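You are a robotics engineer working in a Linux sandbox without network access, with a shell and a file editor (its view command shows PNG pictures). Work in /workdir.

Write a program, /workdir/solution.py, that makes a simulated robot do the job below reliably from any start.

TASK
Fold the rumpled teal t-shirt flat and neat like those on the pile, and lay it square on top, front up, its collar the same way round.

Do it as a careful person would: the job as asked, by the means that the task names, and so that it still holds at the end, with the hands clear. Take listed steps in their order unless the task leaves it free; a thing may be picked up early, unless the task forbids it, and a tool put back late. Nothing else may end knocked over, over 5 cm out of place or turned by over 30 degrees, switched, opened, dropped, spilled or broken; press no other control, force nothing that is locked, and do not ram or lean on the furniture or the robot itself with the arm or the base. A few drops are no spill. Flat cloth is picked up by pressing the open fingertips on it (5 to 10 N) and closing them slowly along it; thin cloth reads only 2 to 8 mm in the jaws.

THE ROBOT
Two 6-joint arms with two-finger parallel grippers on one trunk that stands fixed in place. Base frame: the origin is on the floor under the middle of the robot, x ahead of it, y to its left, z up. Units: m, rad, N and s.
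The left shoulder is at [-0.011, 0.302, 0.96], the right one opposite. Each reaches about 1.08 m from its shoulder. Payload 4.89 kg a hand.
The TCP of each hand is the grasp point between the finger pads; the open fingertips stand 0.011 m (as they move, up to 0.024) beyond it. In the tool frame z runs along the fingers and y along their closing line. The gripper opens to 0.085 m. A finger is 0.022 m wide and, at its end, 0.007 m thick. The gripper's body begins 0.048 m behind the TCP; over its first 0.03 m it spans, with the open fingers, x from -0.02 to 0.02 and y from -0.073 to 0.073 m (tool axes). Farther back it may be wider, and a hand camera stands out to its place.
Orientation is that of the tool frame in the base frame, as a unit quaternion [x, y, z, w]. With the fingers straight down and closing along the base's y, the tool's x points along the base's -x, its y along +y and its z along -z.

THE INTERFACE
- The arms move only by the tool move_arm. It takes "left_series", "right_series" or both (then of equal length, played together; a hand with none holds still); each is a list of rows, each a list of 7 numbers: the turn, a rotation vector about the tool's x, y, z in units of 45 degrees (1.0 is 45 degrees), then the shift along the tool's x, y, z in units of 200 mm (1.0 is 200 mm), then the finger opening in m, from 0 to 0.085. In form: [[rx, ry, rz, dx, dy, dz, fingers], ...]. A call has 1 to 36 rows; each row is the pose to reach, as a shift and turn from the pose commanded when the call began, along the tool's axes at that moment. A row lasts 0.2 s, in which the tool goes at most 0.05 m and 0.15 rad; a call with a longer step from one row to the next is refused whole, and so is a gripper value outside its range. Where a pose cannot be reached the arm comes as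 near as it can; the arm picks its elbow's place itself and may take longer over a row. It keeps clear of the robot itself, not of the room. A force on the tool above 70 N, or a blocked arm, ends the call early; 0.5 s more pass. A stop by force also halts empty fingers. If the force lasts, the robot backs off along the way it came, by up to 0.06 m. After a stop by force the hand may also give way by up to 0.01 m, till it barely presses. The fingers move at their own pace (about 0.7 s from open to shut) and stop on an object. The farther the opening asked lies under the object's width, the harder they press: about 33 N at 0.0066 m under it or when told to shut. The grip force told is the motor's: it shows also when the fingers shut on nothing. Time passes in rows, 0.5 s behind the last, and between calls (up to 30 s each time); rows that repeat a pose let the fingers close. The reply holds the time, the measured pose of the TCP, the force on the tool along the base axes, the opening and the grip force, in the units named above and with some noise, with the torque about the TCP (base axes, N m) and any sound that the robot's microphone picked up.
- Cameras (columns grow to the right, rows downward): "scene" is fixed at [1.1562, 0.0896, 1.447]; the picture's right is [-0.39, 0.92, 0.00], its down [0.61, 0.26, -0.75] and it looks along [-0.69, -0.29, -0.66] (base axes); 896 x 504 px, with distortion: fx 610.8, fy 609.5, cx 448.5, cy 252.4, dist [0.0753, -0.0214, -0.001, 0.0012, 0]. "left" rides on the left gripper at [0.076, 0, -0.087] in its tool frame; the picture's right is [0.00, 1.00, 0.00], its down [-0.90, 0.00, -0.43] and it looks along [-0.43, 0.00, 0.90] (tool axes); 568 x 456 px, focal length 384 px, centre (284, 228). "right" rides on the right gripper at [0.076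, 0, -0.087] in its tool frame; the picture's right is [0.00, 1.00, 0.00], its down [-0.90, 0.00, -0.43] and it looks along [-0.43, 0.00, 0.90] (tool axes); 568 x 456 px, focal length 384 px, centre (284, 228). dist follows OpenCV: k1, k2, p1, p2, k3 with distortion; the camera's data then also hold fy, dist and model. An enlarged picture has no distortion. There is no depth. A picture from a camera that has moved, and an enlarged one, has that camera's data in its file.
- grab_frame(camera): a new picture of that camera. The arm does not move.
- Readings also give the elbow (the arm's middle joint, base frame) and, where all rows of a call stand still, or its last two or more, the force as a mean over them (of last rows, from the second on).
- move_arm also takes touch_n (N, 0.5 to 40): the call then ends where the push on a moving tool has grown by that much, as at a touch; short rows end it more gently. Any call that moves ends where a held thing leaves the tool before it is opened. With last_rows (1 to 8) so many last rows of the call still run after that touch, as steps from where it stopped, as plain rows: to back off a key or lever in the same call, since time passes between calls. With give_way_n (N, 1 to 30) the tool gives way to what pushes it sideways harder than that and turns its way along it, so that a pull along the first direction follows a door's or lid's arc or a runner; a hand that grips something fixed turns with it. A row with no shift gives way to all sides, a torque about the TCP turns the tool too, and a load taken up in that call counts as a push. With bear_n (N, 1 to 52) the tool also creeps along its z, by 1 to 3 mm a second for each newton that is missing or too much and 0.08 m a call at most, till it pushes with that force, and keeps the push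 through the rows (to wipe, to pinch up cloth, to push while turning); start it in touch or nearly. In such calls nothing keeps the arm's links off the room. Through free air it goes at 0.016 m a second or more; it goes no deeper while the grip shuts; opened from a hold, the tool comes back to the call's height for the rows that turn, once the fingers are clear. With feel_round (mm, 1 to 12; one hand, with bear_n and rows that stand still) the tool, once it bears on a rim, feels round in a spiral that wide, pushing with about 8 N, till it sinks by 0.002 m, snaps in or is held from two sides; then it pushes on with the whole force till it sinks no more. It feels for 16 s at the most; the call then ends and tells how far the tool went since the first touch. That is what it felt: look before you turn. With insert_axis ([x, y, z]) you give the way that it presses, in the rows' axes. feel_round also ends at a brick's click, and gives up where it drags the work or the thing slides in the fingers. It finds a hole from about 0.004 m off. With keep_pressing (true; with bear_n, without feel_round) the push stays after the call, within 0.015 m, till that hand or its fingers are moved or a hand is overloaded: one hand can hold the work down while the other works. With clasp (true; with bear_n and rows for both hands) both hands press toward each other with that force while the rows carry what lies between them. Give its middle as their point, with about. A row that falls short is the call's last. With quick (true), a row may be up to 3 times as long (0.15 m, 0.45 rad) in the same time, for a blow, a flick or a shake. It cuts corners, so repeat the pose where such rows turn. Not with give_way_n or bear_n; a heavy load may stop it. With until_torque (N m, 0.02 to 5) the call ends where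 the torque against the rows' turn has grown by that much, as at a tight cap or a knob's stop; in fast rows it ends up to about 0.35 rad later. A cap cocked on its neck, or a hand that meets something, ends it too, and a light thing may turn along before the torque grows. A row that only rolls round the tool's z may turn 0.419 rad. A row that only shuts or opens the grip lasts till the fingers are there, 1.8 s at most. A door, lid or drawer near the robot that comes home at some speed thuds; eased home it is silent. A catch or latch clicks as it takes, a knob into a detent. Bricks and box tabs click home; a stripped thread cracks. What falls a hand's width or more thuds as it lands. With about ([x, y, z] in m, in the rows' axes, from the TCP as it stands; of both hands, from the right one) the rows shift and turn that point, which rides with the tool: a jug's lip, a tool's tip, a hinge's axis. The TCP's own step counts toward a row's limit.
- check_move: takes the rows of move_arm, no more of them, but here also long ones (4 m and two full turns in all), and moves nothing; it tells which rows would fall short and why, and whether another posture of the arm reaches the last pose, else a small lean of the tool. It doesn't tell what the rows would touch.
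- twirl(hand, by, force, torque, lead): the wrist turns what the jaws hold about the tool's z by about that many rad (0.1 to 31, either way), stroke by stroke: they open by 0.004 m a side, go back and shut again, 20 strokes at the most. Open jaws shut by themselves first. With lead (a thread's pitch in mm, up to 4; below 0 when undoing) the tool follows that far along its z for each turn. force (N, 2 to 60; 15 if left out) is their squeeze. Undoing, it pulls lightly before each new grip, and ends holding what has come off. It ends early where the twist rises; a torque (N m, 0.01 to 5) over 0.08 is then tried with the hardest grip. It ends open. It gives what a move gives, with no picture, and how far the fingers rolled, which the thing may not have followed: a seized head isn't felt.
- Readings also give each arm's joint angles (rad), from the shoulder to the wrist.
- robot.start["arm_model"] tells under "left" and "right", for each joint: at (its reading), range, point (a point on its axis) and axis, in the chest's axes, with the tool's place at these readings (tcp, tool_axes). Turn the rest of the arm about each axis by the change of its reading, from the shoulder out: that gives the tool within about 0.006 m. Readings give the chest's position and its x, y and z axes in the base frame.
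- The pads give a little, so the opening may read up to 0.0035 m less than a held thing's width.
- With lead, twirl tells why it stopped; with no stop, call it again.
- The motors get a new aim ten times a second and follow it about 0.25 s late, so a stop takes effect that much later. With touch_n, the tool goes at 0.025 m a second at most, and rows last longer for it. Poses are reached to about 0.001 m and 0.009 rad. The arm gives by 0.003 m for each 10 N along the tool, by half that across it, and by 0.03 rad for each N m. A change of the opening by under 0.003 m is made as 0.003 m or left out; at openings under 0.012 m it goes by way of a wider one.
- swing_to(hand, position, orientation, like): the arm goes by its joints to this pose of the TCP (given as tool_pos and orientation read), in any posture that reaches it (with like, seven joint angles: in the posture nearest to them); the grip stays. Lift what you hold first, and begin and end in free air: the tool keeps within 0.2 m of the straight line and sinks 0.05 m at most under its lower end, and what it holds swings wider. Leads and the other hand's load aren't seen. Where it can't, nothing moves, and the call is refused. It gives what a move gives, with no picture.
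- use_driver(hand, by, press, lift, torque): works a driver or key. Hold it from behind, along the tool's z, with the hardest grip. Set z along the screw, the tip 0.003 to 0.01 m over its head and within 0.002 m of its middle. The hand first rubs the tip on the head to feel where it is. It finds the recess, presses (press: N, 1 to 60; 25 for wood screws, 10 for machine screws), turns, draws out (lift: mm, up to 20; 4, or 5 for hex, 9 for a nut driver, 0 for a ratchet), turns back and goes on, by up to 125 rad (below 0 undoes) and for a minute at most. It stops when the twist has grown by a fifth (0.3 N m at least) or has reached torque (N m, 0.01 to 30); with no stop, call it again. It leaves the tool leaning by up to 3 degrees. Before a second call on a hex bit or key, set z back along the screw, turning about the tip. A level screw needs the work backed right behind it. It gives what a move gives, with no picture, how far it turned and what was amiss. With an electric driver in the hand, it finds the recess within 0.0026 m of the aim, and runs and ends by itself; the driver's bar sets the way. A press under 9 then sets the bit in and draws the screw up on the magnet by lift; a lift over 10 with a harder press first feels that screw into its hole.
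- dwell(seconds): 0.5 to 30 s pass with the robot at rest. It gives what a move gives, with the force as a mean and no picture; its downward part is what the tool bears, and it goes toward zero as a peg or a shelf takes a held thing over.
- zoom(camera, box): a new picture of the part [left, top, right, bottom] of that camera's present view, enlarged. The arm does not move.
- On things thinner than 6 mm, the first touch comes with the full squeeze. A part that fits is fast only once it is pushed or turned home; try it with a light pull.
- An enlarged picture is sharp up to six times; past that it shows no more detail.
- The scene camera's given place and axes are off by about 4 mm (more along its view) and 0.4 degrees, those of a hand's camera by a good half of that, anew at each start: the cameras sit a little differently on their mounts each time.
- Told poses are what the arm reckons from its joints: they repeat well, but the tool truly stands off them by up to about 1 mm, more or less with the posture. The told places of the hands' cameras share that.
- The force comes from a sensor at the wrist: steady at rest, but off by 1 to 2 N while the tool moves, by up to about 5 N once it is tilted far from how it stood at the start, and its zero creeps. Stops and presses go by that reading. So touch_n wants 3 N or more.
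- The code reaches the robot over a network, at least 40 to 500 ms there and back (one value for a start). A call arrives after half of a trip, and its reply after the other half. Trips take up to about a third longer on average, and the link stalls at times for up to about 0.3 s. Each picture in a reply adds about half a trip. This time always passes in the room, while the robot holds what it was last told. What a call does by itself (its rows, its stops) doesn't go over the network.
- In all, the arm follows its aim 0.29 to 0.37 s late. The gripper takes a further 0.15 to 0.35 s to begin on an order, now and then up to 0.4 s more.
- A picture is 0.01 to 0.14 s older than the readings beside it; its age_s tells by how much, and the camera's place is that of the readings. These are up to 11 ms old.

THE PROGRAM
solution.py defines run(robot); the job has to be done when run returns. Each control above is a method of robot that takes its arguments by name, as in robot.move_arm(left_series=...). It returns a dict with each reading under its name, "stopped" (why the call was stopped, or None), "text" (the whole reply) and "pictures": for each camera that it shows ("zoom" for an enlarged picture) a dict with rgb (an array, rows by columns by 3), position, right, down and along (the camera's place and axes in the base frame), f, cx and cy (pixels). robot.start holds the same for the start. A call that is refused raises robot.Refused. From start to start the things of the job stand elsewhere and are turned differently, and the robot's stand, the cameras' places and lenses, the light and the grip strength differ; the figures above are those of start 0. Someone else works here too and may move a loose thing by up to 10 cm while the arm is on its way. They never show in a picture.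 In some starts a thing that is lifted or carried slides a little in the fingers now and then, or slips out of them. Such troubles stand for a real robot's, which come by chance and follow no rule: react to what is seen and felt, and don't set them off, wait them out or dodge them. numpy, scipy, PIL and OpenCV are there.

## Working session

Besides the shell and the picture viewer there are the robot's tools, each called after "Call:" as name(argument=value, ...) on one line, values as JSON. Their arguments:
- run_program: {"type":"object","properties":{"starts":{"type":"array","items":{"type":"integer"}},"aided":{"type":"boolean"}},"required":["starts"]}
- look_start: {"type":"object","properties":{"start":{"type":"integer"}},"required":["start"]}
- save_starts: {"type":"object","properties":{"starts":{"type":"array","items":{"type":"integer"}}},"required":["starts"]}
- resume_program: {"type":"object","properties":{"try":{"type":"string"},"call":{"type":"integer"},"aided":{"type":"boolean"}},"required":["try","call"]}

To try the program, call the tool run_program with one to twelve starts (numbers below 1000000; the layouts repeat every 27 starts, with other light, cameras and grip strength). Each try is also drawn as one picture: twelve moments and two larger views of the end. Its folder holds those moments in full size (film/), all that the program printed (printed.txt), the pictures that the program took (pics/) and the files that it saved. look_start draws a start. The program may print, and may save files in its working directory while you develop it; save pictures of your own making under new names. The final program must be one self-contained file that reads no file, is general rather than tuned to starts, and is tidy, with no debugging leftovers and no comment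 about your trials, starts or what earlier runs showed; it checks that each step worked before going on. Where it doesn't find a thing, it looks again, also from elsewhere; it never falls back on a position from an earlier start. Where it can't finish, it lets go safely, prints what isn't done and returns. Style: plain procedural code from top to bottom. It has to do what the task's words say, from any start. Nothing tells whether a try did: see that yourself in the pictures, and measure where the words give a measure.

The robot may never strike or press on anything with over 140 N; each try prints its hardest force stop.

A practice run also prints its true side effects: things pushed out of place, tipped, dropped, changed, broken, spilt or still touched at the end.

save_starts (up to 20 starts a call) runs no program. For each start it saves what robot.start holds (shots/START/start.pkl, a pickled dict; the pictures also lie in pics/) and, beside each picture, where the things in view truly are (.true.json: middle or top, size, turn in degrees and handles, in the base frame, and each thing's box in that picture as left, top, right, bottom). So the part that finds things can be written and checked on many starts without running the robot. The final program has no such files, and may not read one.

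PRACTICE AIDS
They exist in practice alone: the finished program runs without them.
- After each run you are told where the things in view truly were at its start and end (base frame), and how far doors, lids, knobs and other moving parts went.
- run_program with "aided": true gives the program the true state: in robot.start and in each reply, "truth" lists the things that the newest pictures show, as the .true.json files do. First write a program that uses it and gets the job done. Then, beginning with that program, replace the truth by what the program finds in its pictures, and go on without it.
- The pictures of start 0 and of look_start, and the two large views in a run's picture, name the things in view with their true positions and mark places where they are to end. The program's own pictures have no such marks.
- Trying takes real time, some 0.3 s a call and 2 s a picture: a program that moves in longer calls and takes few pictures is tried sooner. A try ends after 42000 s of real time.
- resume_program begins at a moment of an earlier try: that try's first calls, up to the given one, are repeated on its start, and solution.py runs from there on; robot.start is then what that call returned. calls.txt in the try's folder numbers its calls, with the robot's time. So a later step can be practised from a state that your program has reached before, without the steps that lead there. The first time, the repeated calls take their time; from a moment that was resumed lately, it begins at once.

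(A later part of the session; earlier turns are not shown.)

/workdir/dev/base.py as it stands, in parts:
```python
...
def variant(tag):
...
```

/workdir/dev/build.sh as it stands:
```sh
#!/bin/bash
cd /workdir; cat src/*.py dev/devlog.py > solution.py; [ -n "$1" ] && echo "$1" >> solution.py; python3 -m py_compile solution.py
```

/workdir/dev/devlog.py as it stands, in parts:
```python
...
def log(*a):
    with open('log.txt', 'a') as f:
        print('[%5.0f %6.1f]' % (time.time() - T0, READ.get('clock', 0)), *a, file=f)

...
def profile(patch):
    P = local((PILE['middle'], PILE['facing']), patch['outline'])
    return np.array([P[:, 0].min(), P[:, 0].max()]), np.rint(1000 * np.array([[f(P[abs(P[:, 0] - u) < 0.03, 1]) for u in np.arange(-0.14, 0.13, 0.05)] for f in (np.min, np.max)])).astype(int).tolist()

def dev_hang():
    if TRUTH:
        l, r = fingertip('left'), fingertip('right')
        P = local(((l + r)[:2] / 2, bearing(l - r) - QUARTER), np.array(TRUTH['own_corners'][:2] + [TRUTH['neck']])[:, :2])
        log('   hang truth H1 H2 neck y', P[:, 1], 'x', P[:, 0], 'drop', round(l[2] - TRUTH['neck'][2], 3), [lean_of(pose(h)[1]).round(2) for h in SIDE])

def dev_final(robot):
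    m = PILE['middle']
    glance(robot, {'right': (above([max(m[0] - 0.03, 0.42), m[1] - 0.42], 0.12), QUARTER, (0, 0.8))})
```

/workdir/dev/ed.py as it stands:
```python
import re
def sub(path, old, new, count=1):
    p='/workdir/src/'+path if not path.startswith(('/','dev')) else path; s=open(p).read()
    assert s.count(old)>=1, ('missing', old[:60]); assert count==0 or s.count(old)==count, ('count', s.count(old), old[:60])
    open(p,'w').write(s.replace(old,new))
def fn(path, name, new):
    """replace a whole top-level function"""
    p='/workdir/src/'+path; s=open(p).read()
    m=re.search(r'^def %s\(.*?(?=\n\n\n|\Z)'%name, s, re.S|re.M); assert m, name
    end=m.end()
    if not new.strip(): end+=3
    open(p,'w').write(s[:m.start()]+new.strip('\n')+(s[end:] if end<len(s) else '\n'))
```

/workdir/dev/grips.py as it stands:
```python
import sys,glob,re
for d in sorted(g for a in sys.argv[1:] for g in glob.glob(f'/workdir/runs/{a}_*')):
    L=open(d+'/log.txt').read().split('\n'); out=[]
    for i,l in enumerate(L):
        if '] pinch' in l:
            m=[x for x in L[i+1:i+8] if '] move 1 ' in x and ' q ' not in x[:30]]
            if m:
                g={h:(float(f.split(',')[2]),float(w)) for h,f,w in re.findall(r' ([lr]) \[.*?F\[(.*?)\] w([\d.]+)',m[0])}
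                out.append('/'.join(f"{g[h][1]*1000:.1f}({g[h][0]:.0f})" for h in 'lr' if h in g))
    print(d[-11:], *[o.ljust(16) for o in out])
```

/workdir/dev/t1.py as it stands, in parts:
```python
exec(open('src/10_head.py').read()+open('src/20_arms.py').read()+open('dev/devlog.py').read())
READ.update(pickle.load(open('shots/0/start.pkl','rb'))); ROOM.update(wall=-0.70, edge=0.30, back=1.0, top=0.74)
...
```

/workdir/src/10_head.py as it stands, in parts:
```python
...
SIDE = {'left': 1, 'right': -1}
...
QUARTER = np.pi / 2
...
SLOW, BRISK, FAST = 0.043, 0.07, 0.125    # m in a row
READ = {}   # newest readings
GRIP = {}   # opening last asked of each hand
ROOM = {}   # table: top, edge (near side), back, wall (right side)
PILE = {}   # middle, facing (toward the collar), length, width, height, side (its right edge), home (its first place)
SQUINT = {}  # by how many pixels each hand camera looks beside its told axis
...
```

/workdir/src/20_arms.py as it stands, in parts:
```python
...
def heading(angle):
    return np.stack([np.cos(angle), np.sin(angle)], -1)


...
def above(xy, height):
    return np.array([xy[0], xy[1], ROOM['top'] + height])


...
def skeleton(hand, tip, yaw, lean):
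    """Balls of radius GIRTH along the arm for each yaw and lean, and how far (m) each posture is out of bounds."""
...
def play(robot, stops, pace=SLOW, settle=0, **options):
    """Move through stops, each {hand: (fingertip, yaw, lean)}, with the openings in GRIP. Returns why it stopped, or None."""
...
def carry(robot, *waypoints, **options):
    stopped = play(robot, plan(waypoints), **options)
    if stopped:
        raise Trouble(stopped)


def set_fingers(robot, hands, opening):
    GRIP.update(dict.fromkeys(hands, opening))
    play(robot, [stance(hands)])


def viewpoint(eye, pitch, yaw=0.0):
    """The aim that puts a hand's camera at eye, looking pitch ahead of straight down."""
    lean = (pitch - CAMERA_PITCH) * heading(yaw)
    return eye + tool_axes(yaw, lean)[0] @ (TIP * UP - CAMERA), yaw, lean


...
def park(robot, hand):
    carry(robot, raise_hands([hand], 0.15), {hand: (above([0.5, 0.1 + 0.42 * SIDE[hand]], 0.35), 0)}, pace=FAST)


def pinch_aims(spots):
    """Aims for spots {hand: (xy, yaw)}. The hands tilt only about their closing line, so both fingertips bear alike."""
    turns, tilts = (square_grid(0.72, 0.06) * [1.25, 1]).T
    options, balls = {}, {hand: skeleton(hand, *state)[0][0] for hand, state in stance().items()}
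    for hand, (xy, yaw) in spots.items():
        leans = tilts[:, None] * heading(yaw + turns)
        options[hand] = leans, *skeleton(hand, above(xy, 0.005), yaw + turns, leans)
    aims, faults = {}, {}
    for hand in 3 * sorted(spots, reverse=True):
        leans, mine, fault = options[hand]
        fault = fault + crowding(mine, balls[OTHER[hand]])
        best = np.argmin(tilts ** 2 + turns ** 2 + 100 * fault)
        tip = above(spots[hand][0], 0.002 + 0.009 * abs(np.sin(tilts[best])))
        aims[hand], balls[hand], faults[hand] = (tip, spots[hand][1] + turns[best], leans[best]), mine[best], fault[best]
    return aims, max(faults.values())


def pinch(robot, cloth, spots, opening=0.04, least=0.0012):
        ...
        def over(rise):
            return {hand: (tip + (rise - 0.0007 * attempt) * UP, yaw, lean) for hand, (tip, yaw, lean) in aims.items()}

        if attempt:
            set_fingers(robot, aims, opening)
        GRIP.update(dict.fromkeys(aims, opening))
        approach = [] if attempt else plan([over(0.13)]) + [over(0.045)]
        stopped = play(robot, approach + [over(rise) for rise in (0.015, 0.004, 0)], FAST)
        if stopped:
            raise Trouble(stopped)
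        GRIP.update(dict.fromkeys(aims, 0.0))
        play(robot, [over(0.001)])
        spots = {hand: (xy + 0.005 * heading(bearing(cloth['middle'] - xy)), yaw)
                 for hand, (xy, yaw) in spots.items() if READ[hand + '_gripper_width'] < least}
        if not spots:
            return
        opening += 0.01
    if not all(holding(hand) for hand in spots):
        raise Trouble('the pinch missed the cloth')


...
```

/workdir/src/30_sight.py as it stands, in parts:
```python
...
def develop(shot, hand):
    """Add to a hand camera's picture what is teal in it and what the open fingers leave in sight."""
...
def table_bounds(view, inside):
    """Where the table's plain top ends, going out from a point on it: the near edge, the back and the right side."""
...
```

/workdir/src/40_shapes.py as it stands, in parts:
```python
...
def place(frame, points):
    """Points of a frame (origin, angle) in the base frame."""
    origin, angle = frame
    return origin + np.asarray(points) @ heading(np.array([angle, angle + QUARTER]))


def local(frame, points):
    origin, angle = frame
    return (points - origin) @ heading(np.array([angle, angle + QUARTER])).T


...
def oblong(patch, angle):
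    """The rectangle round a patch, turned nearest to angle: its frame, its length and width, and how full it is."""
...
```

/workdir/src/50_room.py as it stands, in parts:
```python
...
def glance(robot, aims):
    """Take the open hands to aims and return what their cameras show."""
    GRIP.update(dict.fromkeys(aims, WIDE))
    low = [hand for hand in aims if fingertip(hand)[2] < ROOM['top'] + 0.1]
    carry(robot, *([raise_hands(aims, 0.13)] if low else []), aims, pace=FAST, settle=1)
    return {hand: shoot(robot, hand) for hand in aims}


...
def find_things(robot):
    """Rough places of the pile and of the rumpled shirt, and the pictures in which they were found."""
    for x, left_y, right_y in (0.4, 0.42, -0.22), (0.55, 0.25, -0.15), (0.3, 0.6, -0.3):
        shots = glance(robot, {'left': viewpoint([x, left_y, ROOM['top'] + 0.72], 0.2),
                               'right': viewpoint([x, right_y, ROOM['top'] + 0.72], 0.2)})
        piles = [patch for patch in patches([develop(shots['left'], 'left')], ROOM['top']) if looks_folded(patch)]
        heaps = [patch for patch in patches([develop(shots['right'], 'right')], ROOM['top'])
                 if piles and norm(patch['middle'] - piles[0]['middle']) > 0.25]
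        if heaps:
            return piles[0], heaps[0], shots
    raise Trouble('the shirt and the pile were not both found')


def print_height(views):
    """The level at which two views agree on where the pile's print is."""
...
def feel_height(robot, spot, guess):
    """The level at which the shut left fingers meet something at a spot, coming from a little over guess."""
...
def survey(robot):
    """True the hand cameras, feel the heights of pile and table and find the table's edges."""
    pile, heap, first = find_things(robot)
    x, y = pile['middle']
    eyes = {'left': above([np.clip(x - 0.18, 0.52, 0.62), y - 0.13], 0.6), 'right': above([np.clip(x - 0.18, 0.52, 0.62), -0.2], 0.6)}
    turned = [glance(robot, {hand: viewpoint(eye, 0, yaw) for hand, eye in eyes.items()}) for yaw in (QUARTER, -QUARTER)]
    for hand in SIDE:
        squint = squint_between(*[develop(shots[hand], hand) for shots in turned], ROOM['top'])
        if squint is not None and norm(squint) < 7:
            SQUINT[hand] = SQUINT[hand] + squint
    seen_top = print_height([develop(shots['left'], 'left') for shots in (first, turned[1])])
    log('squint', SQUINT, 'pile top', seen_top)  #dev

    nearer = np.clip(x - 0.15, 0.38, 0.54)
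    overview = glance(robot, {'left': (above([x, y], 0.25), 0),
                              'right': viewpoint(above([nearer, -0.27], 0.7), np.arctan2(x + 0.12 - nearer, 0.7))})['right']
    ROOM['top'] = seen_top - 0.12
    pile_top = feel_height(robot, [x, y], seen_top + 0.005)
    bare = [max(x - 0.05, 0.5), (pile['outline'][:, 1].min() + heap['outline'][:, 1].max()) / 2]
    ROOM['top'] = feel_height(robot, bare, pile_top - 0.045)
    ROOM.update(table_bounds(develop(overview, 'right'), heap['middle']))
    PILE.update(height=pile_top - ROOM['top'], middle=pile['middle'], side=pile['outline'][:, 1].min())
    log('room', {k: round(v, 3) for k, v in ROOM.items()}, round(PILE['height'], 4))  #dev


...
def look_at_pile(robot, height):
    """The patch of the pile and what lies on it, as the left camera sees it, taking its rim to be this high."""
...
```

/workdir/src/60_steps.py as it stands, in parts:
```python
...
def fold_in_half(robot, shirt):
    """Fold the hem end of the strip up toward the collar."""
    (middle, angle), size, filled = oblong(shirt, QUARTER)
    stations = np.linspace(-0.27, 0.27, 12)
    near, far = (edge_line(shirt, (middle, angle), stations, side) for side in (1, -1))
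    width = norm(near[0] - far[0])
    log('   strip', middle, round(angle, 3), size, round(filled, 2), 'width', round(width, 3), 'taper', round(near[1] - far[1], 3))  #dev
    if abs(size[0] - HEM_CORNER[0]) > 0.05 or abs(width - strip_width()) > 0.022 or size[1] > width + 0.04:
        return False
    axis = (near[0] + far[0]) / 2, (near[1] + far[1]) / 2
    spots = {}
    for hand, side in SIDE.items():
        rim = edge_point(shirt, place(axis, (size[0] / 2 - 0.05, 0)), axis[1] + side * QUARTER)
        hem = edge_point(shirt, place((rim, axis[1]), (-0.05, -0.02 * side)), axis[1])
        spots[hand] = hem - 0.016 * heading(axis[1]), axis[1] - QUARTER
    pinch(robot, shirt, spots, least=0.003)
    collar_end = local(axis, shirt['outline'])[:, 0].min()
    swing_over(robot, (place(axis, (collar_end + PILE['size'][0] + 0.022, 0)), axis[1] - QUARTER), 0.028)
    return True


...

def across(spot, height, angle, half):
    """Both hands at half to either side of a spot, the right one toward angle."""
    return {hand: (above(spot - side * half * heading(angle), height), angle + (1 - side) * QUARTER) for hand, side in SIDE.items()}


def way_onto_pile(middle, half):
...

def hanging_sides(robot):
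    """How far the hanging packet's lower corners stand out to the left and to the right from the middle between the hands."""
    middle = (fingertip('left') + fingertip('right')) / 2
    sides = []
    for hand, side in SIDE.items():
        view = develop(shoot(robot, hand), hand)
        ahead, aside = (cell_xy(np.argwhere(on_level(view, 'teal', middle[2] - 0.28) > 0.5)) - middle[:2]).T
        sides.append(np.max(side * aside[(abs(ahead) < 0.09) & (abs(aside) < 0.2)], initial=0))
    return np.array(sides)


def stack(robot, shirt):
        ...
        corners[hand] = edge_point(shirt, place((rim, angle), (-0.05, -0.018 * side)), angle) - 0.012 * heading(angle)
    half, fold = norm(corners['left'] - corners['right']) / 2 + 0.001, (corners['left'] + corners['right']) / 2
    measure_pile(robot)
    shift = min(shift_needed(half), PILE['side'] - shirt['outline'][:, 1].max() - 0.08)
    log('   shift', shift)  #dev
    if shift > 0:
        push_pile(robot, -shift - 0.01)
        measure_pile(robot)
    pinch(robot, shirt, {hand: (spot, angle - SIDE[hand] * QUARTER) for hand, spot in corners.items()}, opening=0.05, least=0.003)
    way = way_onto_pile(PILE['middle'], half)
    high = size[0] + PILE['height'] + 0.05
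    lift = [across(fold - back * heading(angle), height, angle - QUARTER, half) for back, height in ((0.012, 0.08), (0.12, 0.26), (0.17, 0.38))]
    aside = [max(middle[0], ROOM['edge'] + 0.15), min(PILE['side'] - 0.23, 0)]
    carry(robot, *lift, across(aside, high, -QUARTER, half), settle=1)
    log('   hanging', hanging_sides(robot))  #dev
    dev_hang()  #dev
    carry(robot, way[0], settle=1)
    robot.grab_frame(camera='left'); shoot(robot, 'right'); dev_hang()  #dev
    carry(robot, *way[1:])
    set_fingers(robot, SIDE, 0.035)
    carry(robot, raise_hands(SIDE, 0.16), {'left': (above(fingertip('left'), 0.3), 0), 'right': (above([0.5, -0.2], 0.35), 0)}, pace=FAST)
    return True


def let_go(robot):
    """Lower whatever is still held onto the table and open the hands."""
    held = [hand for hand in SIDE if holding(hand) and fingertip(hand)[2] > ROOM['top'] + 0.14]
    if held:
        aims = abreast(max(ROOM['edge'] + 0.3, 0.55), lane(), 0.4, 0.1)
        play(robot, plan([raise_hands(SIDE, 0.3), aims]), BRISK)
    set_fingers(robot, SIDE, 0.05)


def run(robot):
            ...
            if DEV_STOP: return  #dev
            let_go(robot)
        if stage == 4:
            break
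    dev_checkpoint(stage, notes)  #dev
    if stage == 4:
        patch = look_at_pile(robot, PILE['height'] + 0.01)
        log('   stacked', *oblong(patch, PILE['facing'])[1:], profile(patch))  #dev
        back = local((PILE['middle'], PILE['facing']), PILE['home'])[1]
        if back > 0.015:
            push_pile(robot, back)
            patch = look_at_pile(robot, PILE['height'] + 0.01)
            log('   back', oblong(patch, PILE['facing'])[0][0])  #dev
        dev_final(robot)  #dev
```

```bash
cd /workdir; cat runs/029_start9/printed.txt; cat runs/029_start9/calls.txt | tail -30 | cut -c1-200; dev/lg 029_start9 127 170 260
```

```text
57 108.5 s move_arm
58 110.1 s move_arm
59 111.2 s move_arm
60 113.9 s move_arm
61 114.2 s grab_frame
62 114.7 s grab_frame
63 118.4 s move_arm
64 120.2 s move_arm
65 125.5 s move_arm
66 127.3 s move_arm
67 130.0 s move_arm
68 130.3 s grab_frame
69 130.7 s grab_frame
70 132.9 s move_arm
71 133.2 s grab_frame
72 137.0 s move_arm
73 139.6 s move_arm
74 145.7 s move_arm
75 146.0 s grab_frame
76 146.4 s grab_frame
77 150.1 s move_arm
78 150.4 s grab_frame
79 150.8 s grab_frame
80 154.9 s move_arm
81 156.4 s move_arm
82 159.0 s move_arm
83 161.0 s move_arm
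84 161.3 s grab_frame
85 163.8 s move_arm
86 164.1 s grab_frame
127.3] move 1 l [.612 -.361 .764] ln[.1 -.12] off .001 F[.1, -.2, .6] w.0352 r [.821 -.364 .769] ln[-. .] off .000 F[-.1, -.6, 1.0] w.0352 
127.3] === stage 3 {'touched': True, 'trailed': 0}
130.0] move 8 q l [.49 .117 1.298] ln[-.17 -.01] off .005 F[.4, .0, -1.1] w.0847 r [.494 -.319 1.3] ln[-.17 .] off .001 F[-.8, .6, .1] w.0851 
130.0] truth right [[.687, -.402, .77], [.774, -.395, .769], [.627, -.313, .753], [.777, -.295, .752]] [.71, -.437, .742] .27 .796
130.0] look .084 cut .0 2 print 0
130.0] packet [.717 -.276] 1.585 [.348 .278] .87
132.9] move 5 q l [.515 .487 1.192] ln[-.36 -.] off .001 F[.1, .5, -1.4] w.0847 
132.9] pile [.512 .488] .008 [.358 .28]
132.9] shift .0
132.9] pinch [.602 -.124 .014 .014] [.825 -.124 3.155 3.08] .0
137.0] move 13 q r [.825 -.128 .745] ln[. -.01] off .004 F[-.8, -.9, 8.3] w.0508 l [.599 -.124 .746] ln[.12 -.01] off .004 F[.1, -1.6, 10.9] w.0513 
139.6] move 1 r [.825 -.124 .747] ln[-. .] off .004 F[.4, -2.0, 14.9] w.0077 l [.602 -.125 .75] ln[.13 .] off .005 F[.2, -1.3, 19.6] w.0073 
139.6] strained {'left': ([.603, -.295, 1.12]), 'right': ([.828, -.292, 1.12])} .006
145.7] move 26 l [.719 .111 1.166] ln[-.01 .01] off .010 F[.7, -.2, -1.2] w.0064 r [.716 -.113 1.168] ln[-. .] off .007 F[-.1, -.4, -.1] w.0068 
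145.7] truth right [[.697, .114, .876], [.694, -.093, .876], [.725, .039, .926], [.71, -.03, .942]] [.736, -.011, .836] .08 1.197
145.7] hanging [.125 .139]
145.7] hang truth H1 H2 neck y [.115 -.092 -.01] x [-.022 -.022 .019] drop .33 [([-.01, .01]), ([-., .])]
150.1] move 13 l [.701 .602 1.181] ln[-. .01] off .001 F[.0, -2.3, -.6] w.0064 r [.702 .377 1.18] ln[.42 .81] off .001 F[-1.0, 1.1, -.3] w.0064 
150.1] truth right [[.68, .601, .892], [.699, .409, .901], [.708, .514, .95], [.688, .458, .96]] [.739, .469, .857] .08 1.214
150.1] hang truth H1 H2 neck y [.111 -.081 -.021] x [-.021 -.003 .037] drop .324 [([-. , .01]), ([.42, .81])]
154.9] move 15 l [.354 .597 .798] ln[. .] off .003 F[1.6, .0, 3.0] w.0064 r [.355 .376 .799] ln[-.03 .02] off .002 F[.7, -.2, 2.3] w.0064 
156.4] move 1 l [.353 .597 .797] ln[-. -.01] off .002 F[-.2, .6, .9] w.0356 r [.356 .376 .797] ln[-.03 .02] off .001 F[-.4, -.7, 1.0] w.0356 
159.0] move 7 q l [.354 .597 1.04] ln[-. -.] off .001 F[.2, .0, -.5] w.0356 r [.501 -.199 1.092] ln[. .] off .002 F[-.7, .0, .3] w.0356 
159.0] === stage 4 {'touched': True, 'trailed': 0}
161.0] move 4 q l [.515 .487 1.191] ln[-.36 .01] off .002 F[1.1, 1.5, -1.2] w.0851 
161.0] stacked [.372 .316] .8630223220362048 (([-.193, .177]), [[-135, -136, -138, -142, -147, -145], [145, 149, 154, 162, 167, 157]])
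163.8] move 7 q r [.481 .069 .861] ln[-. .8] off .001 F[-.9, .3, 1.1] w.0851 
163.8] truth right [[.616, .617, .781], [.619, .401, .784], [.592, .507, .792], [.547, .474, .79]] [.672, .49, .781] .3 .819
```

```bash
cd /workdir; for r in 015 018 020; do echo "=========== $r"; awk '/^def run/,0' runs/${r}_start3/solution.py | cut -c1-190 | head -70; done
```

```text
=========== 015
def run(robot):
    begin(robot)
    v = variant('e5')
    pinch(robot, {'left': ([0.59, -0.128], 0), 'right': ([0.822, -0.13], 0)}, opening=0.05, lift=0.001, slack=0.1)
    w = 0.118
    def at(x, y, z, a, t=0):
        d = w * np.array([np.cos(a), np.sin(a), 0])
        return {'left': (np.array([x, y, z]) - d, a, (t, 0)), 'right': (np.array([x, y, z]) + d, a, (t, 0))}
    q = -np.pi / 2; zp = 0.779; y = 0.386
    carry(robot, at(0.706, -0.14, 0.82, 0), at(0.706, -0.25, 1.0, 0), at(0.706, -0.3, 1.12, 0), at(0.6, -0.1, 1.19, q / 3), at(0.45, 0.15, 1.19, 2 * q / 3), at([0.5, 0.25][v], y, 1.18, q), h
    snap(robot, 'scene')
    if v == 0:
        carry(robot, at(0.73, y, 1.17, q), at(0.70, y, zp + 0.33, q), at(0.52, y, zp + 0.17, q, 0.3), at(0.40, y, zp + 0.06, q, 0.5), at(0.37, y, zp + 0.025, q, 0.6))
    else:
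        carry(robot, at(0.39, y, 1.17, q), at(0.53, y, 1.16, q), at(0.53, y, zp + 0.27, q), at(0.52, y, zp + 0.17, q), quick=True, step=0.149, spin=0.44)
        snap(robot, 'scene')
        carry(robot, at(0.40, y, zp + 0.06, q, 0.5), at(0.37, y, zp + 0.025, q, 0.6))
    snap(robot, 'scene')
    release(robot, g=0.04)
    carry(robot, at(0.32, y, zp + 0.03, q, 0.6), at(0.31, y, zp + 0.1, q, 0.3))
    go(robot, {'left': ([0.52, 0.39, 1.2], turn(0, -0.35, 0), 0.085), 'right': ([0.5, -0.1, 0.9], turn(np.pi / 2, 0.8, np.pi / 2), 0.085)}, quick=True, hold=1)
    snap(robot, 'left'); snap(robot, 'right')
=========== 018
def run(robot):
    begin(robot)
    v = variant('f1')
    if v == 0:
        xpinch(robot, {'left': ([0.592, -0.412], 0), 'right': ([0.828, -0.432], 0)}, slack=0.8)
    else:
        xpinch(robot, {'left': ([0.582, -0.408], -QUARTER), 'right': ([0.838, -0.428], QUARTER)}, slack=0.8)
    xfold(robot, [0, -0.107], [1, 0], end=0.03, k=[0.8, 0.6][v], quick=v == 1)
    snap(robot, 'scene')
    set_fingers(robot, SIDE, 0.04)
    carry(robot, {h: (fingertip(h) + [0, 0.06, -0.005],) for h in SIDE})
    xlook(robot, [0.71, 0.08])
=========== 020
def run(robot):
    begin(robot)
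    v = variant('f2')
    q = -np.pi / 2; zp = 0.779; y = 0.386 - 0.2 * (v == 2)
    w = 0.119
    def at(x, y, z, a, t=0):
        d = w * np.array([np.cos(a), np.sin(a), 0])
        return {'left': (np.array([x, y, z]) - d, a + Y0['left'], (t, 0)), 'right': (np.array([x, y, z]) + d, a + Y0['right'], (t, 0))}
    if v != 1:
        xpinch(robot, {'left': ([0.59, -0.125], 0), 'right': ([0.824, -0.127], 0)}, opening=0.05, lift=0.001, slack=0.1)
        Y0 = dict(YAW)
        carry(robot, at(0.706, -0.14, 0.82, 0), at(0.706, -0.25, 1.0, 0), at(0.706, -0.3, 1.12, 0), at(0.68, -0.1, 1.18, q / 2), at(0.70, y, 1.17, q),
              at(0.705, y, zp + 0.33, q), at(0.52, y, zp + 0.2, q, 0.2), at(0.40, y, zp + 0.08, q, 0.4), at(0.36, y, zp + 0.025, q, 0.5))
        set_fingers(robot, SIDE, 0.04)
        carry(robot, at(0.33, y, zp + 0.035, q, 0.5))
    else:
        w = 0.122
        xpinch(robot, {'left': ([0.582, -0.385], -QUARTER), 'right': ([0.835, -0.385], QUARTER)}, opening=0.055, lift=0.0, slack=0.2)
        Y0 = dict(YAW)
        carry(robot, at(0.706, -0.38, 0.82, 0), at(0.706, -0.3, 1.0, 0), at(0.68, -0.2, 1.1, 0), at(0.55, 0.1, 1.13, q * 0.8), at(0.36, y, 1.12, q),
              at(0.35, y, zp + 0.27, q), at(0.50, y, zp + 0.14, q, -0.2), at(0.58, y, zp + 0.06, q, -0.4), at(0.61, y, zp + 0.025, q, -0.5))
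        set_fingers(robot, SIDE, 0.04)
    xlook(robot, [0.52, y])
    if v == 2:
        xpinch(robot, {'left': ([0.52, y + 0.125], 0)}, opening=0.06, lift=0.039, slack=0.1)
        p = fingertip('left')
        carry(robot, {'left': (p + [0, 0.01, 0.012],)}, {'left': (p + [0, 0.2, 0.012],)})
        set_fingers(robot, ['left'], 0.05)
        xlook(robot, [0.52, 0.386])
```

View /workdir/runs/021_start3/film.png

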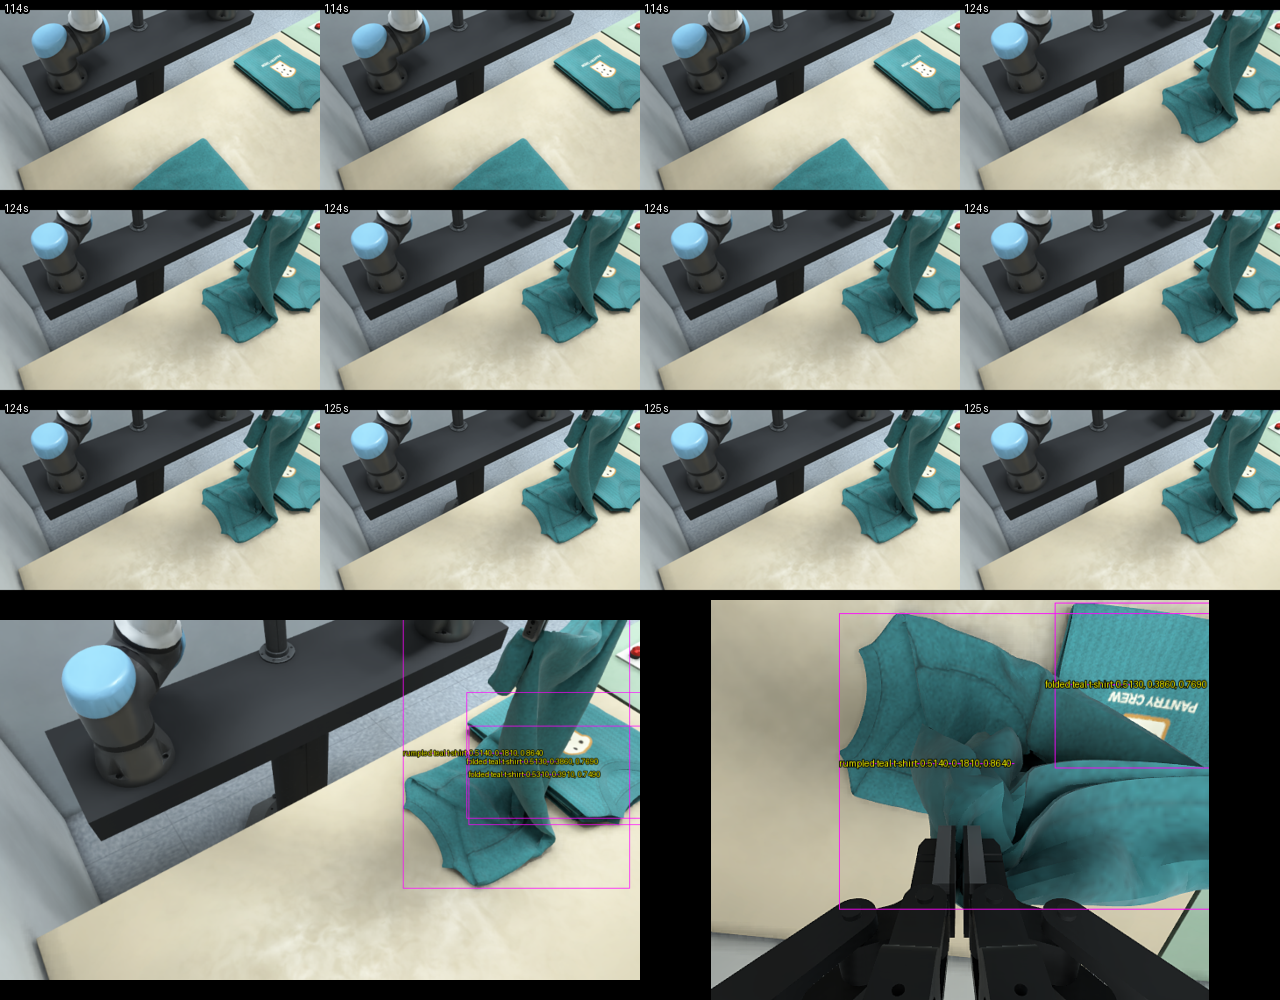

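```bash
cd /workdir; python3 dev/grips.py 029; cat > /tmp/e1.py <<'EOF'
exec(open('dev/ed.py').read())
# 1. yaw
sub('60_steps.py', "height), angle + (1 - side) * QUARTER) for hand, side in SIDE.items()}", "height), angle) for hand, side in SIDE.items()}")
sub('60_steps.py', "def across(spot, height, angle, half):", "def across(spot, height, angle, half):")
fn('60_steps.py', 'across', '''
def across(spot, height, angle, half):
    """Both hands, turned by angle, at half to either side of a spot: the right one lies toward angle."""
    return {hand: (above(spot - side * half * heading(angle), height), angle) for hand, side in SIDE.items()}
''')
fn('60_steps.py', 'hanging_sides', '')
sub('60_steps.py', "{hand: (spot, angle - SIDE[hand] * QUARTER) for hand, spot in corners.items()}", "{hand: (spot, angle - QUARTER) for hand, spot in corners.items()}")
sub('60_steps.py', """    aside = [max(middle[0], ROOM['edge'] + 0.15), min(PILE['side'] - 0.23, 0)]
    carry(robot, *lift, across(aside, high, -QUARTER, half), settle=1)
    log('   hanging', hanging_sides(robot))  #dev
    dev_hang()  #dev
    carry(robot, way[0], settle=1)
""", """    aside = [max(middle[0], ROOM['edge'] + 0.15), min(PILE['side'] - 0.23, 0)]
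    carry(robot, *lift, across(aside, high, -QUARTER, half), way[0], settle=2)
""")
sub('60_steps.py', "collar_end + PILE['size'][0] + 0.022", "collar_end + PILE['size'][0] + 0.028")
# 2. survey
sub('50_room.py', """    seen_top = print_height([develop(shots['left'], 'left') for shots in (first, turned[1])])
    log('squint', SQUINT, 'pile top', seen_top)  #dev

    nearer = np.clip(x - 0.15, 0.38, 0.54)
    overview = glance(robot, {'left': (above([x, y], 0.25), 0),
                              'right': viewpoint(above([nearer, -0.27], 0.7), np.arctan2(x + 0.12 - nearer, 0.7))})['right']
    ROOM['top'] = seen_top - 0.12
    pile_top = feel_height(robot, [x, y], seen_top + 0.005)
    bare = [max(x - 0.05, 0.5), (pile['outline'][:, 1].min() + heap['outline'][:, 1].max()) / 2]
    ROOM['top'] = feel_height(robot, bare, pile_top - 0.045)
    ROOM.update(table_bounds(develop(overview, 'right'), heap['middle']))
""", """    nearer = np.clip(x - 0.15, 0.38, 0.54)
    last = glance(robot, {'left': viewpoint(eyes['left'] + [0, 0.26, 0], 0, -QUARTER),
                          'right': viewpoint(above([nearer, -0.27], 0.7), np.arctan2(x + 0.12 - nearer, 0.7))})
    pile_top = print_height([develop(shots['left'], 'left') for shots in (turned[1], last)])
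    log('squint', SQUINT, 'pile top', pile_top)  #dev
    ROOM['top'] = pile_top - 0.12
    bare = [max(x - 0.05, 0.5), (pile['outline'][:, 1].min() + heap['outline'][:, 1].max()) / 2]
    ROOM['top'] = feel_height(robot, bare, pile_top - 0.04)
    ROOM.update(table_bounds(develop(last['right'], 'right'), heap['middle']))
""")
sub('50_room.py', "    pile, heap, first = find_things(robot)", "    pile, heap = find_things(robot)")
sub('50_room.py', "return piles[0], heaps[0], shots", "return piles[0], heaps[0]")
sub('50_room.py', '''"""Rough places of the pile and of the rumpled shirt, and the pictures in which they were found."""''', '''"""Rough patches of the pile and of the rumpled shirt."""''')
sub('50_room.py', "True the hand cameras, feel the heights of pile and table and find the table's edges.", "True the hand cameras, measure the heights of pile and table and find the table's edges.")
# 3. pinch aims: each hand first chooses as if alone
sub('20_arms.py', """        options[hand] = leans, *skeleton(hand, above(xy, 0.005), yaw + turns, leans)
""", """        options[hand] = leans, *skeleton(hand, above(xy, 0.005), yaw + turns, leans)
        balls[hand] = options[hand][1][np.argmin(tilts ** 2 + turns ** 2 + 100 * options[hand][2])]
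""")
# 4. wait for the fingers
sub('20_arms.py', """        play(robot, [over(0.001)])
""", """        play(robot, [over(0.001)])
        if any(READ[hand + '_gripper_width'] > 0.009 for hand in aims):
            set_fingers(robot, aims, 0.0)
""")
# 6. tuck in
sub('60_steps.py', "def let_go(robot):", '''def overhang(patch, side):
    """How far a patch stands out over one side of the pile at the most, and where along it."""
    along, aside = local((PILE['middle'], PILE['facing']), patch['outline']).T
    out = side * aside - PILE['size'][1] / 2
    return out.max(), along[out > out.max() - 0.008].mean()


def tuck_in(robot, side, along, depth=0.012, level=0.005):
    """Nudge what sticks out over one side of the pile back under the top layer, with the fingers just over the pile."""
    def at(out, rise):
        spot = place((PILE['middle'], PILE['facing']), (along, side * (PILE['size'][1] / 2 + 0.01 + out)))
        return {'left': (above(spot, PILE['height'] + rise), PILE['facing'] + side * QUARTER, 0.3 * heading(PILE['facing'] - side * QUARTER))}

    GRIP['left'] = 0.06
    carry(robot, at(0.05, 0.1), at(0.05, 0.01), pace=FAST)
    carry(robot, at(0.042, -0.01), at(0.014, -0.006), at(0.008, level), at(0, level), at(-depth, level), at(-depth, level),
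          at(0, level + 0.002), at(0.02, 0.02), at(0.03, 0.09))


def let_go(robot):''')
sub('60_steps.py', """        back = local(""", """        dev_final(robot); park(robot, 'right')  #dev
        depth = [0.012, 0.025, 0.018][variant('t1') % 3]  #dev
        for _ in range(3):
            bulges = {side: overhang(patch, side) for side in (1, -1)}
            log('   bulges', bulges, depth)  #dev
            if max(out for out, along in bulges.values()) < 0.007:
                break
            for side, (out, along) in bulges.items():
                if out >= 0.007:
                    tuck_in(robot, side, along, depth)
            patch = look_at_pile(robot, PILE['height'] + 0.01)
            log('   tucked', *oblong(patch, PILE['facing'])[1:], profile(patch))  #dev
        back = local(""")
EOF
python3 /tmp/e1.py && dev/build.sh && grep -n "def stack" -A32 src/60_steps.py
```

```text
/029_start1 2.4(8)/2.7(11)   3.7(5)/4.4(4)    4.8(3)/12.2(3)   3.1(4)/3.7(4)    6.5(9)/6.1(7)    16.7(20)/8.2(15)
029_start10 2.4(8)/3.2(14)   4.0(7)/4.0(4)    5.1(4)/9.1(3)    3.2(6)/4.0(5)    4.5(12)/6.1(8)   7.7(18)/8.0(17) 
029_start11 2.9(8)/2.9(20)   4.4(5)/4.0(9)    4.4(4)/19.1(8)   4.8(5)/3.5(6)    3.3(10)/3.3(9)   8.8(16)/4.8(15) 
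/029_start3 2.4(12)/4.8(18)  3.6(6)/3.6(5)    4.8(7)/4.1(4)    3.2(6)/4.1(4)    4.1(12)/4.1(8)   6.8(20)/7.7(18) 
/029_start7 2.0(6)/4.8(21)   2.8(2)/11.2(6)   5.3(8)/3.9(4)    3.9(6)/4.5(6)    3.1(10)/2.8(9)   49.6(1)          7.6(18)/8.1(20) 
/029_start9 2.4(8)/14.1(18)  4.0(6)/4.0(4)    3.5(4)/3.3(3)    3.3(6)/3.5(5)    3.3(11)/4.4(6)   7.3(20)/7.7(15) 
253:def stack(robot, shirt):
254-    """Lift the packet by the corners of its fold and lay it on the pile; that turns it front up."""
255-    (middle, angle), size, filled = oblong(shirt, QUARTER)
256-    log('   packet', middle, round(angle, 3), size, round(filled, 2))  #dev
257-    if abs(size - [PILE['size'][0] - 0.01, strip_width() + 0.01]).max() > 0.035 or filled < 0.8:
258-        return False
259-    corners = {}
260-    for hand, side in SIDE.items():
261-        rim = edge_point(shirt, place((middle, angle), (size[0] / 2 - 0.035, 0)), angle + side * QUARTER)
262-        corners[hand] = edge_point(shirt, place((rim, angle), (-0.05, -0.018 * side)), angle) - 0.012 * heading(angle)
263-    half, fold = norm(corners['left'] - corners['right']) / 2 + 0.001, (corners['left'] + corners['right']) / 2
264-    measure_pile(robot)
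265-    shift = min(shift_needed(half), PILE['side'] - shirt['outline'][:, 1].max() - 0.08)
266-    log('   shift', shift)  #dev
267-    if shift > 0:
268-        push_pile(robot, -shift - 0.01)
269-        measure_pile(robot)
270-    pinch(robot, shirt, {hand: (spot, angle - QUARTER) for hand, spot in corners.items()}, opening=0.05, least=0.003)
271-    way = way_onto_pile(PILE['middle'], half)
272-    high = size[0] + PILE['height'] + 0.05
273-    lift = [across(fold - back * heading(angle), height, angle - QUARTER, half) for back, height in ((0.012, 0.08), (0.12, 0.26), (0.17, 0.38))]
274-    aside = [max(middle[0], ROOM['edge'] + 0.15), min(PILE['side'] - 0.23, 0)]
275-    carry(robot, *lift, across(aside, high, -QUARTER, half), way[0], settle=2)
276-    robot.grab_frame(camera='left'); shoot(robot, 'right'); dev_hang()  #dev
277-    carry(robot, *way[1:])
278-    set_fingers(robot, SIDE, 0.035)
279-    carry(robot, raise_hands(SIDE, 0.16), {'left': (above(fingertip('left'), 0.3), 0), 'right': (above([0.5, -0.2], 0.35), 0)}, pace=FAST)
280-    return True
281-
282-
283-def overhang(patch, side):
284-    """How far a patch stands out over one side of the pile at the most, and where along it."""
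285-    along, aside = local((PILE['middle'], PILE['facing']), patch['outline']).T
```

```bash
cd /workdir; cat > /tmp/e2.py <<'EOF'
exec(open('dev/ed.py').read())
sub('60_steps.py', """    aside = [max(middle[0], ROOM['edge'] + 0.15), min(PILE['side'] - 0.23, 0)]
    carry(robot, *lift, across(aside, high, -QUARTER, half), way[0], settle=2)
""", """    start, end = fold - 0.17 * heading(angle), (way[0]['left'][0] + way[0]['right'][0])[:2] / 2
    turn = [across(start + k * (end - start), high, angle - QUARTER + k * (PILE['facing'] - angle), half) for k in (0.2, 0.4, 0.6, 0.8)]
    carry(robot, *lift, *turn, way[0], settle=2)
""")
EOF
python3 /tmp/e2.py && dev/build.sh
```

```text
(no output)
```

Call:
run_program(starts=[7,3,11,10,9,2], aided=true)

```text
start 7: the program crashed; ended at 12 s after 12 calls; force stops 0; side effects: none; picture: runs/030_start7/film.png
truly, at the start (base frame, m): rumpled teal t-shirt middle [0.403, -0.271, 0.783], its own corners (two of the hem, then the upper outer ends) [[0.284, -0.215, 0.745], [0.43, -0.27, 0.747], [0.273, -0.34, 0.742], [0.352, -0.183, 0.741]], the middle of its top edge [0.516, -0.357, 0.746], 14% lying open
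truly, at the end (base frame, m): rumpled teal t-shirt middle [0.403, -0.271, 0.783], its own corners (two of the hem, then the upper outer ends) [[0.284, -0.215, 0.745], [0.43, -0.27, 0.747], [0.273, -0.34, 0.742], [0.352, -0.183, 0.741]], the middle of its top edge [0.516, -0.357, 0.746], 14% lying open
Traceback (most recent call last):
  File "solution.py", line 966, in run
    survey(robot)
    ~~~~~~^^^^^^^
  File "solution.py", line 574, in survey
    pile_top = print_height([develop(shots['left'], 'left') for shots in (turned[1], last)])
  File "solution.py", line 546, in print_height
    raise Trouble('the pile moved while it was measured')
<run_path>.Trouble: the pile moved while it was measured

start 3: the program ran to its end; ended at 202 s after 109 calls; force stops 0; side effects: none; picture: runs/030_start3/film.png
truly, at the start (base frame, m): rumpled teal t-shirt middle [0.518, -0.379, 0.783], its own corners (two of the hem, then the upper outer ends) [[0.389, -0.349, 0.745], [0.544, -0.372, 0.747], [0.405, -0.473, 0.742], [0.449, -0.303, 0.741]], the middle of its top edge [0.647, -0.439, 0.746], 14% lying open
truly, at the end (base frame, m): rumpled teal t-shirt middle [0.492, 0.401, 0.794], its own corners (two of the hem, then the upper outer ends) [[0.579, 0.497, 0.792], [0.621, 0.254, 0.801], [0.621, 0.369, 0.79], [0.567, 0.399, 0.789]], the middle of its top edge [0.693, 0.422, 0.781], 31% lying open; folded teal t-shirt middle [0.507, 0.391, 0.769], turned -88.0 degrees

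start 11: the program ran to its end; ended at 205 s after 113 calls; force stops 0; side effects: none; picture: runs/030_start11/film.png
truly, at the start (base frame, m): rumpled teal t-shirt middle [0.589, -0.329, 0.783], its own corners (two of the hem, then the upper outer ends) [[0.459, -0.307, 0.745], [0.615, -0.32, 0.747], [0.482, -0.43, 0.742], [0.515, -0.257, 0.741]], the middle of its top edge [0.721, -0.381, 0.746], 14% lying open
truly, at the end (base frame, m): rumpled teal t-shirt middle [0.602, 0.439, 0.793], its own corners (two of the hem, then the upper outer ends) [[0.695, 0.598, 0.75], [0.732, 0.347, 0.786], [0.671, 0.468, 0.792], [0.685, 0.414, 0.797]], the middle of its top edge [0.799, 0.43, 0.781], 31% lying open; folded teal t-shirt middle [0.617, 0.434, 0.769], turned -87.0 degrees

start 10: the program crashed; ended at 14 s after 12 calls; force stops 0; side effects: none; picture: runs/030_start10/film.png
truly, at the start (base frame, m): rumpled teal t-shirt middle [0.716, -0.304, 0.783], its own corners (two of the hem, then the upper outer ends) [[0.584, -0.313, 0.745], [0.739, -0.289, 0.747], [0.636, -0.427, 0.742], [0.628, -0.251, 0.741]], the middle of its top edge [0.857, -0.324, 0.746], 14% lying open
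truly, at the end (base frame, m): rumpled teal t-shirt middle [0.716, -0.304, 0.783], its own corners (two of the hem, then the upper outer ends) [[0.584, -0.313, 0.745], [0.739, -0.289, 0.747], [0.636, -0.427, 0.742], [0.628, -0.251, 0.741]], the middle of its top edge [0.857, -0.324, 0.746], 14% lying open
Traceback (most recent call last):
  File "solution.py", line 966, in run
    survey(robot)
    ~~~~~~^^^^^^^
  File "solution.py", line 574, in survey
    pile_top = print_height([develop(shots['left'], 'left') for shots in (turned[1], last)])
  File "solution.py", line 546, in print_height
    raise Trouble('the pile moved while it was measured')
<run_path>.Trouble: the pile moved while it was measured

start 9: the program ran to its end; ended at 214 s after 107 calls; force stops 1, the hardest at 82 N; side effects: none; picture: runs/030_start9/film.png
truly, at the start (base frame, m): rumpled teal t-shirt middle [0.541, -0.276, 0.783], its own corners (two of the hem, then the upper outer ends) [[0.414, -0.24, 0.745], [0.568, -0.271, 0.747], [0.424, -0.365, 0.742], [0.477, -0.197, 0.741]], the middle of its top edge [0.667, -0.343, 0.746], 14% lying open
truly, at the end (base frame, m): rumpled teal t-shirt middle [0.48, 0.498, 0.795], its own corners (two of the hem, then the upper outer ends) [[0.585, 0.569, 0.784], [0.607, 0.368, 0.781], [0.581, 0.508, 0.782], [0.545, 0.471, 0.792]], the middle of its top edge [0.677, 0.505, 0.781], 29% lying open; folded teal t-shirt middle [0.513, 0.486, 0.769], turned -89.0 degrees

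start 2: the program crashed; ended at 14 s after 12 calls; force stops 0; side effects: none; picture: runs/030_start2/film.png
truly, at the start (base frame, m): rumpled teal t-shirt middle [0.654, -0.162, 0.783], its own corners (two of the hem, then the upper outer ends) [[0.523, -0.179, 0.745], [0.676, -0.146, 0.747], [0.582, -0.289, 0.742], [0.563, -0.115, 0.741]], the middle of its top edge [0.796, -0.173, 0.746], 14% lying open
truly, at the end (base frame, m): rumpled teal t-shirt middle [0.654, -0.162, 0.783], its own corners (two of the hem, then the upper outer ends) [[0.523, -0.179, 0.745], [0.676, -0.146, 0.747], [0.582, -0.289, 0.742], [0.563, -0.115, 0.741]], the middle of its top edge [0.796, -0.173, 0.746], 14% lying open
Traceback (most recent call last):
  File "solution.py", line 966, in run
    survey(robot)
    ~~~~~~^^^^^^^
  File "solution.py", line 574, in survey
    pile_top = print_height([develop(shots['left'], 'left') for shots in (turned[1], last)])
  File "solution.py", line 546, in print_height
    raise Trouble('the pile moved while it was measured')
<run_path>.Trouble: the pile moved while it was measured
```

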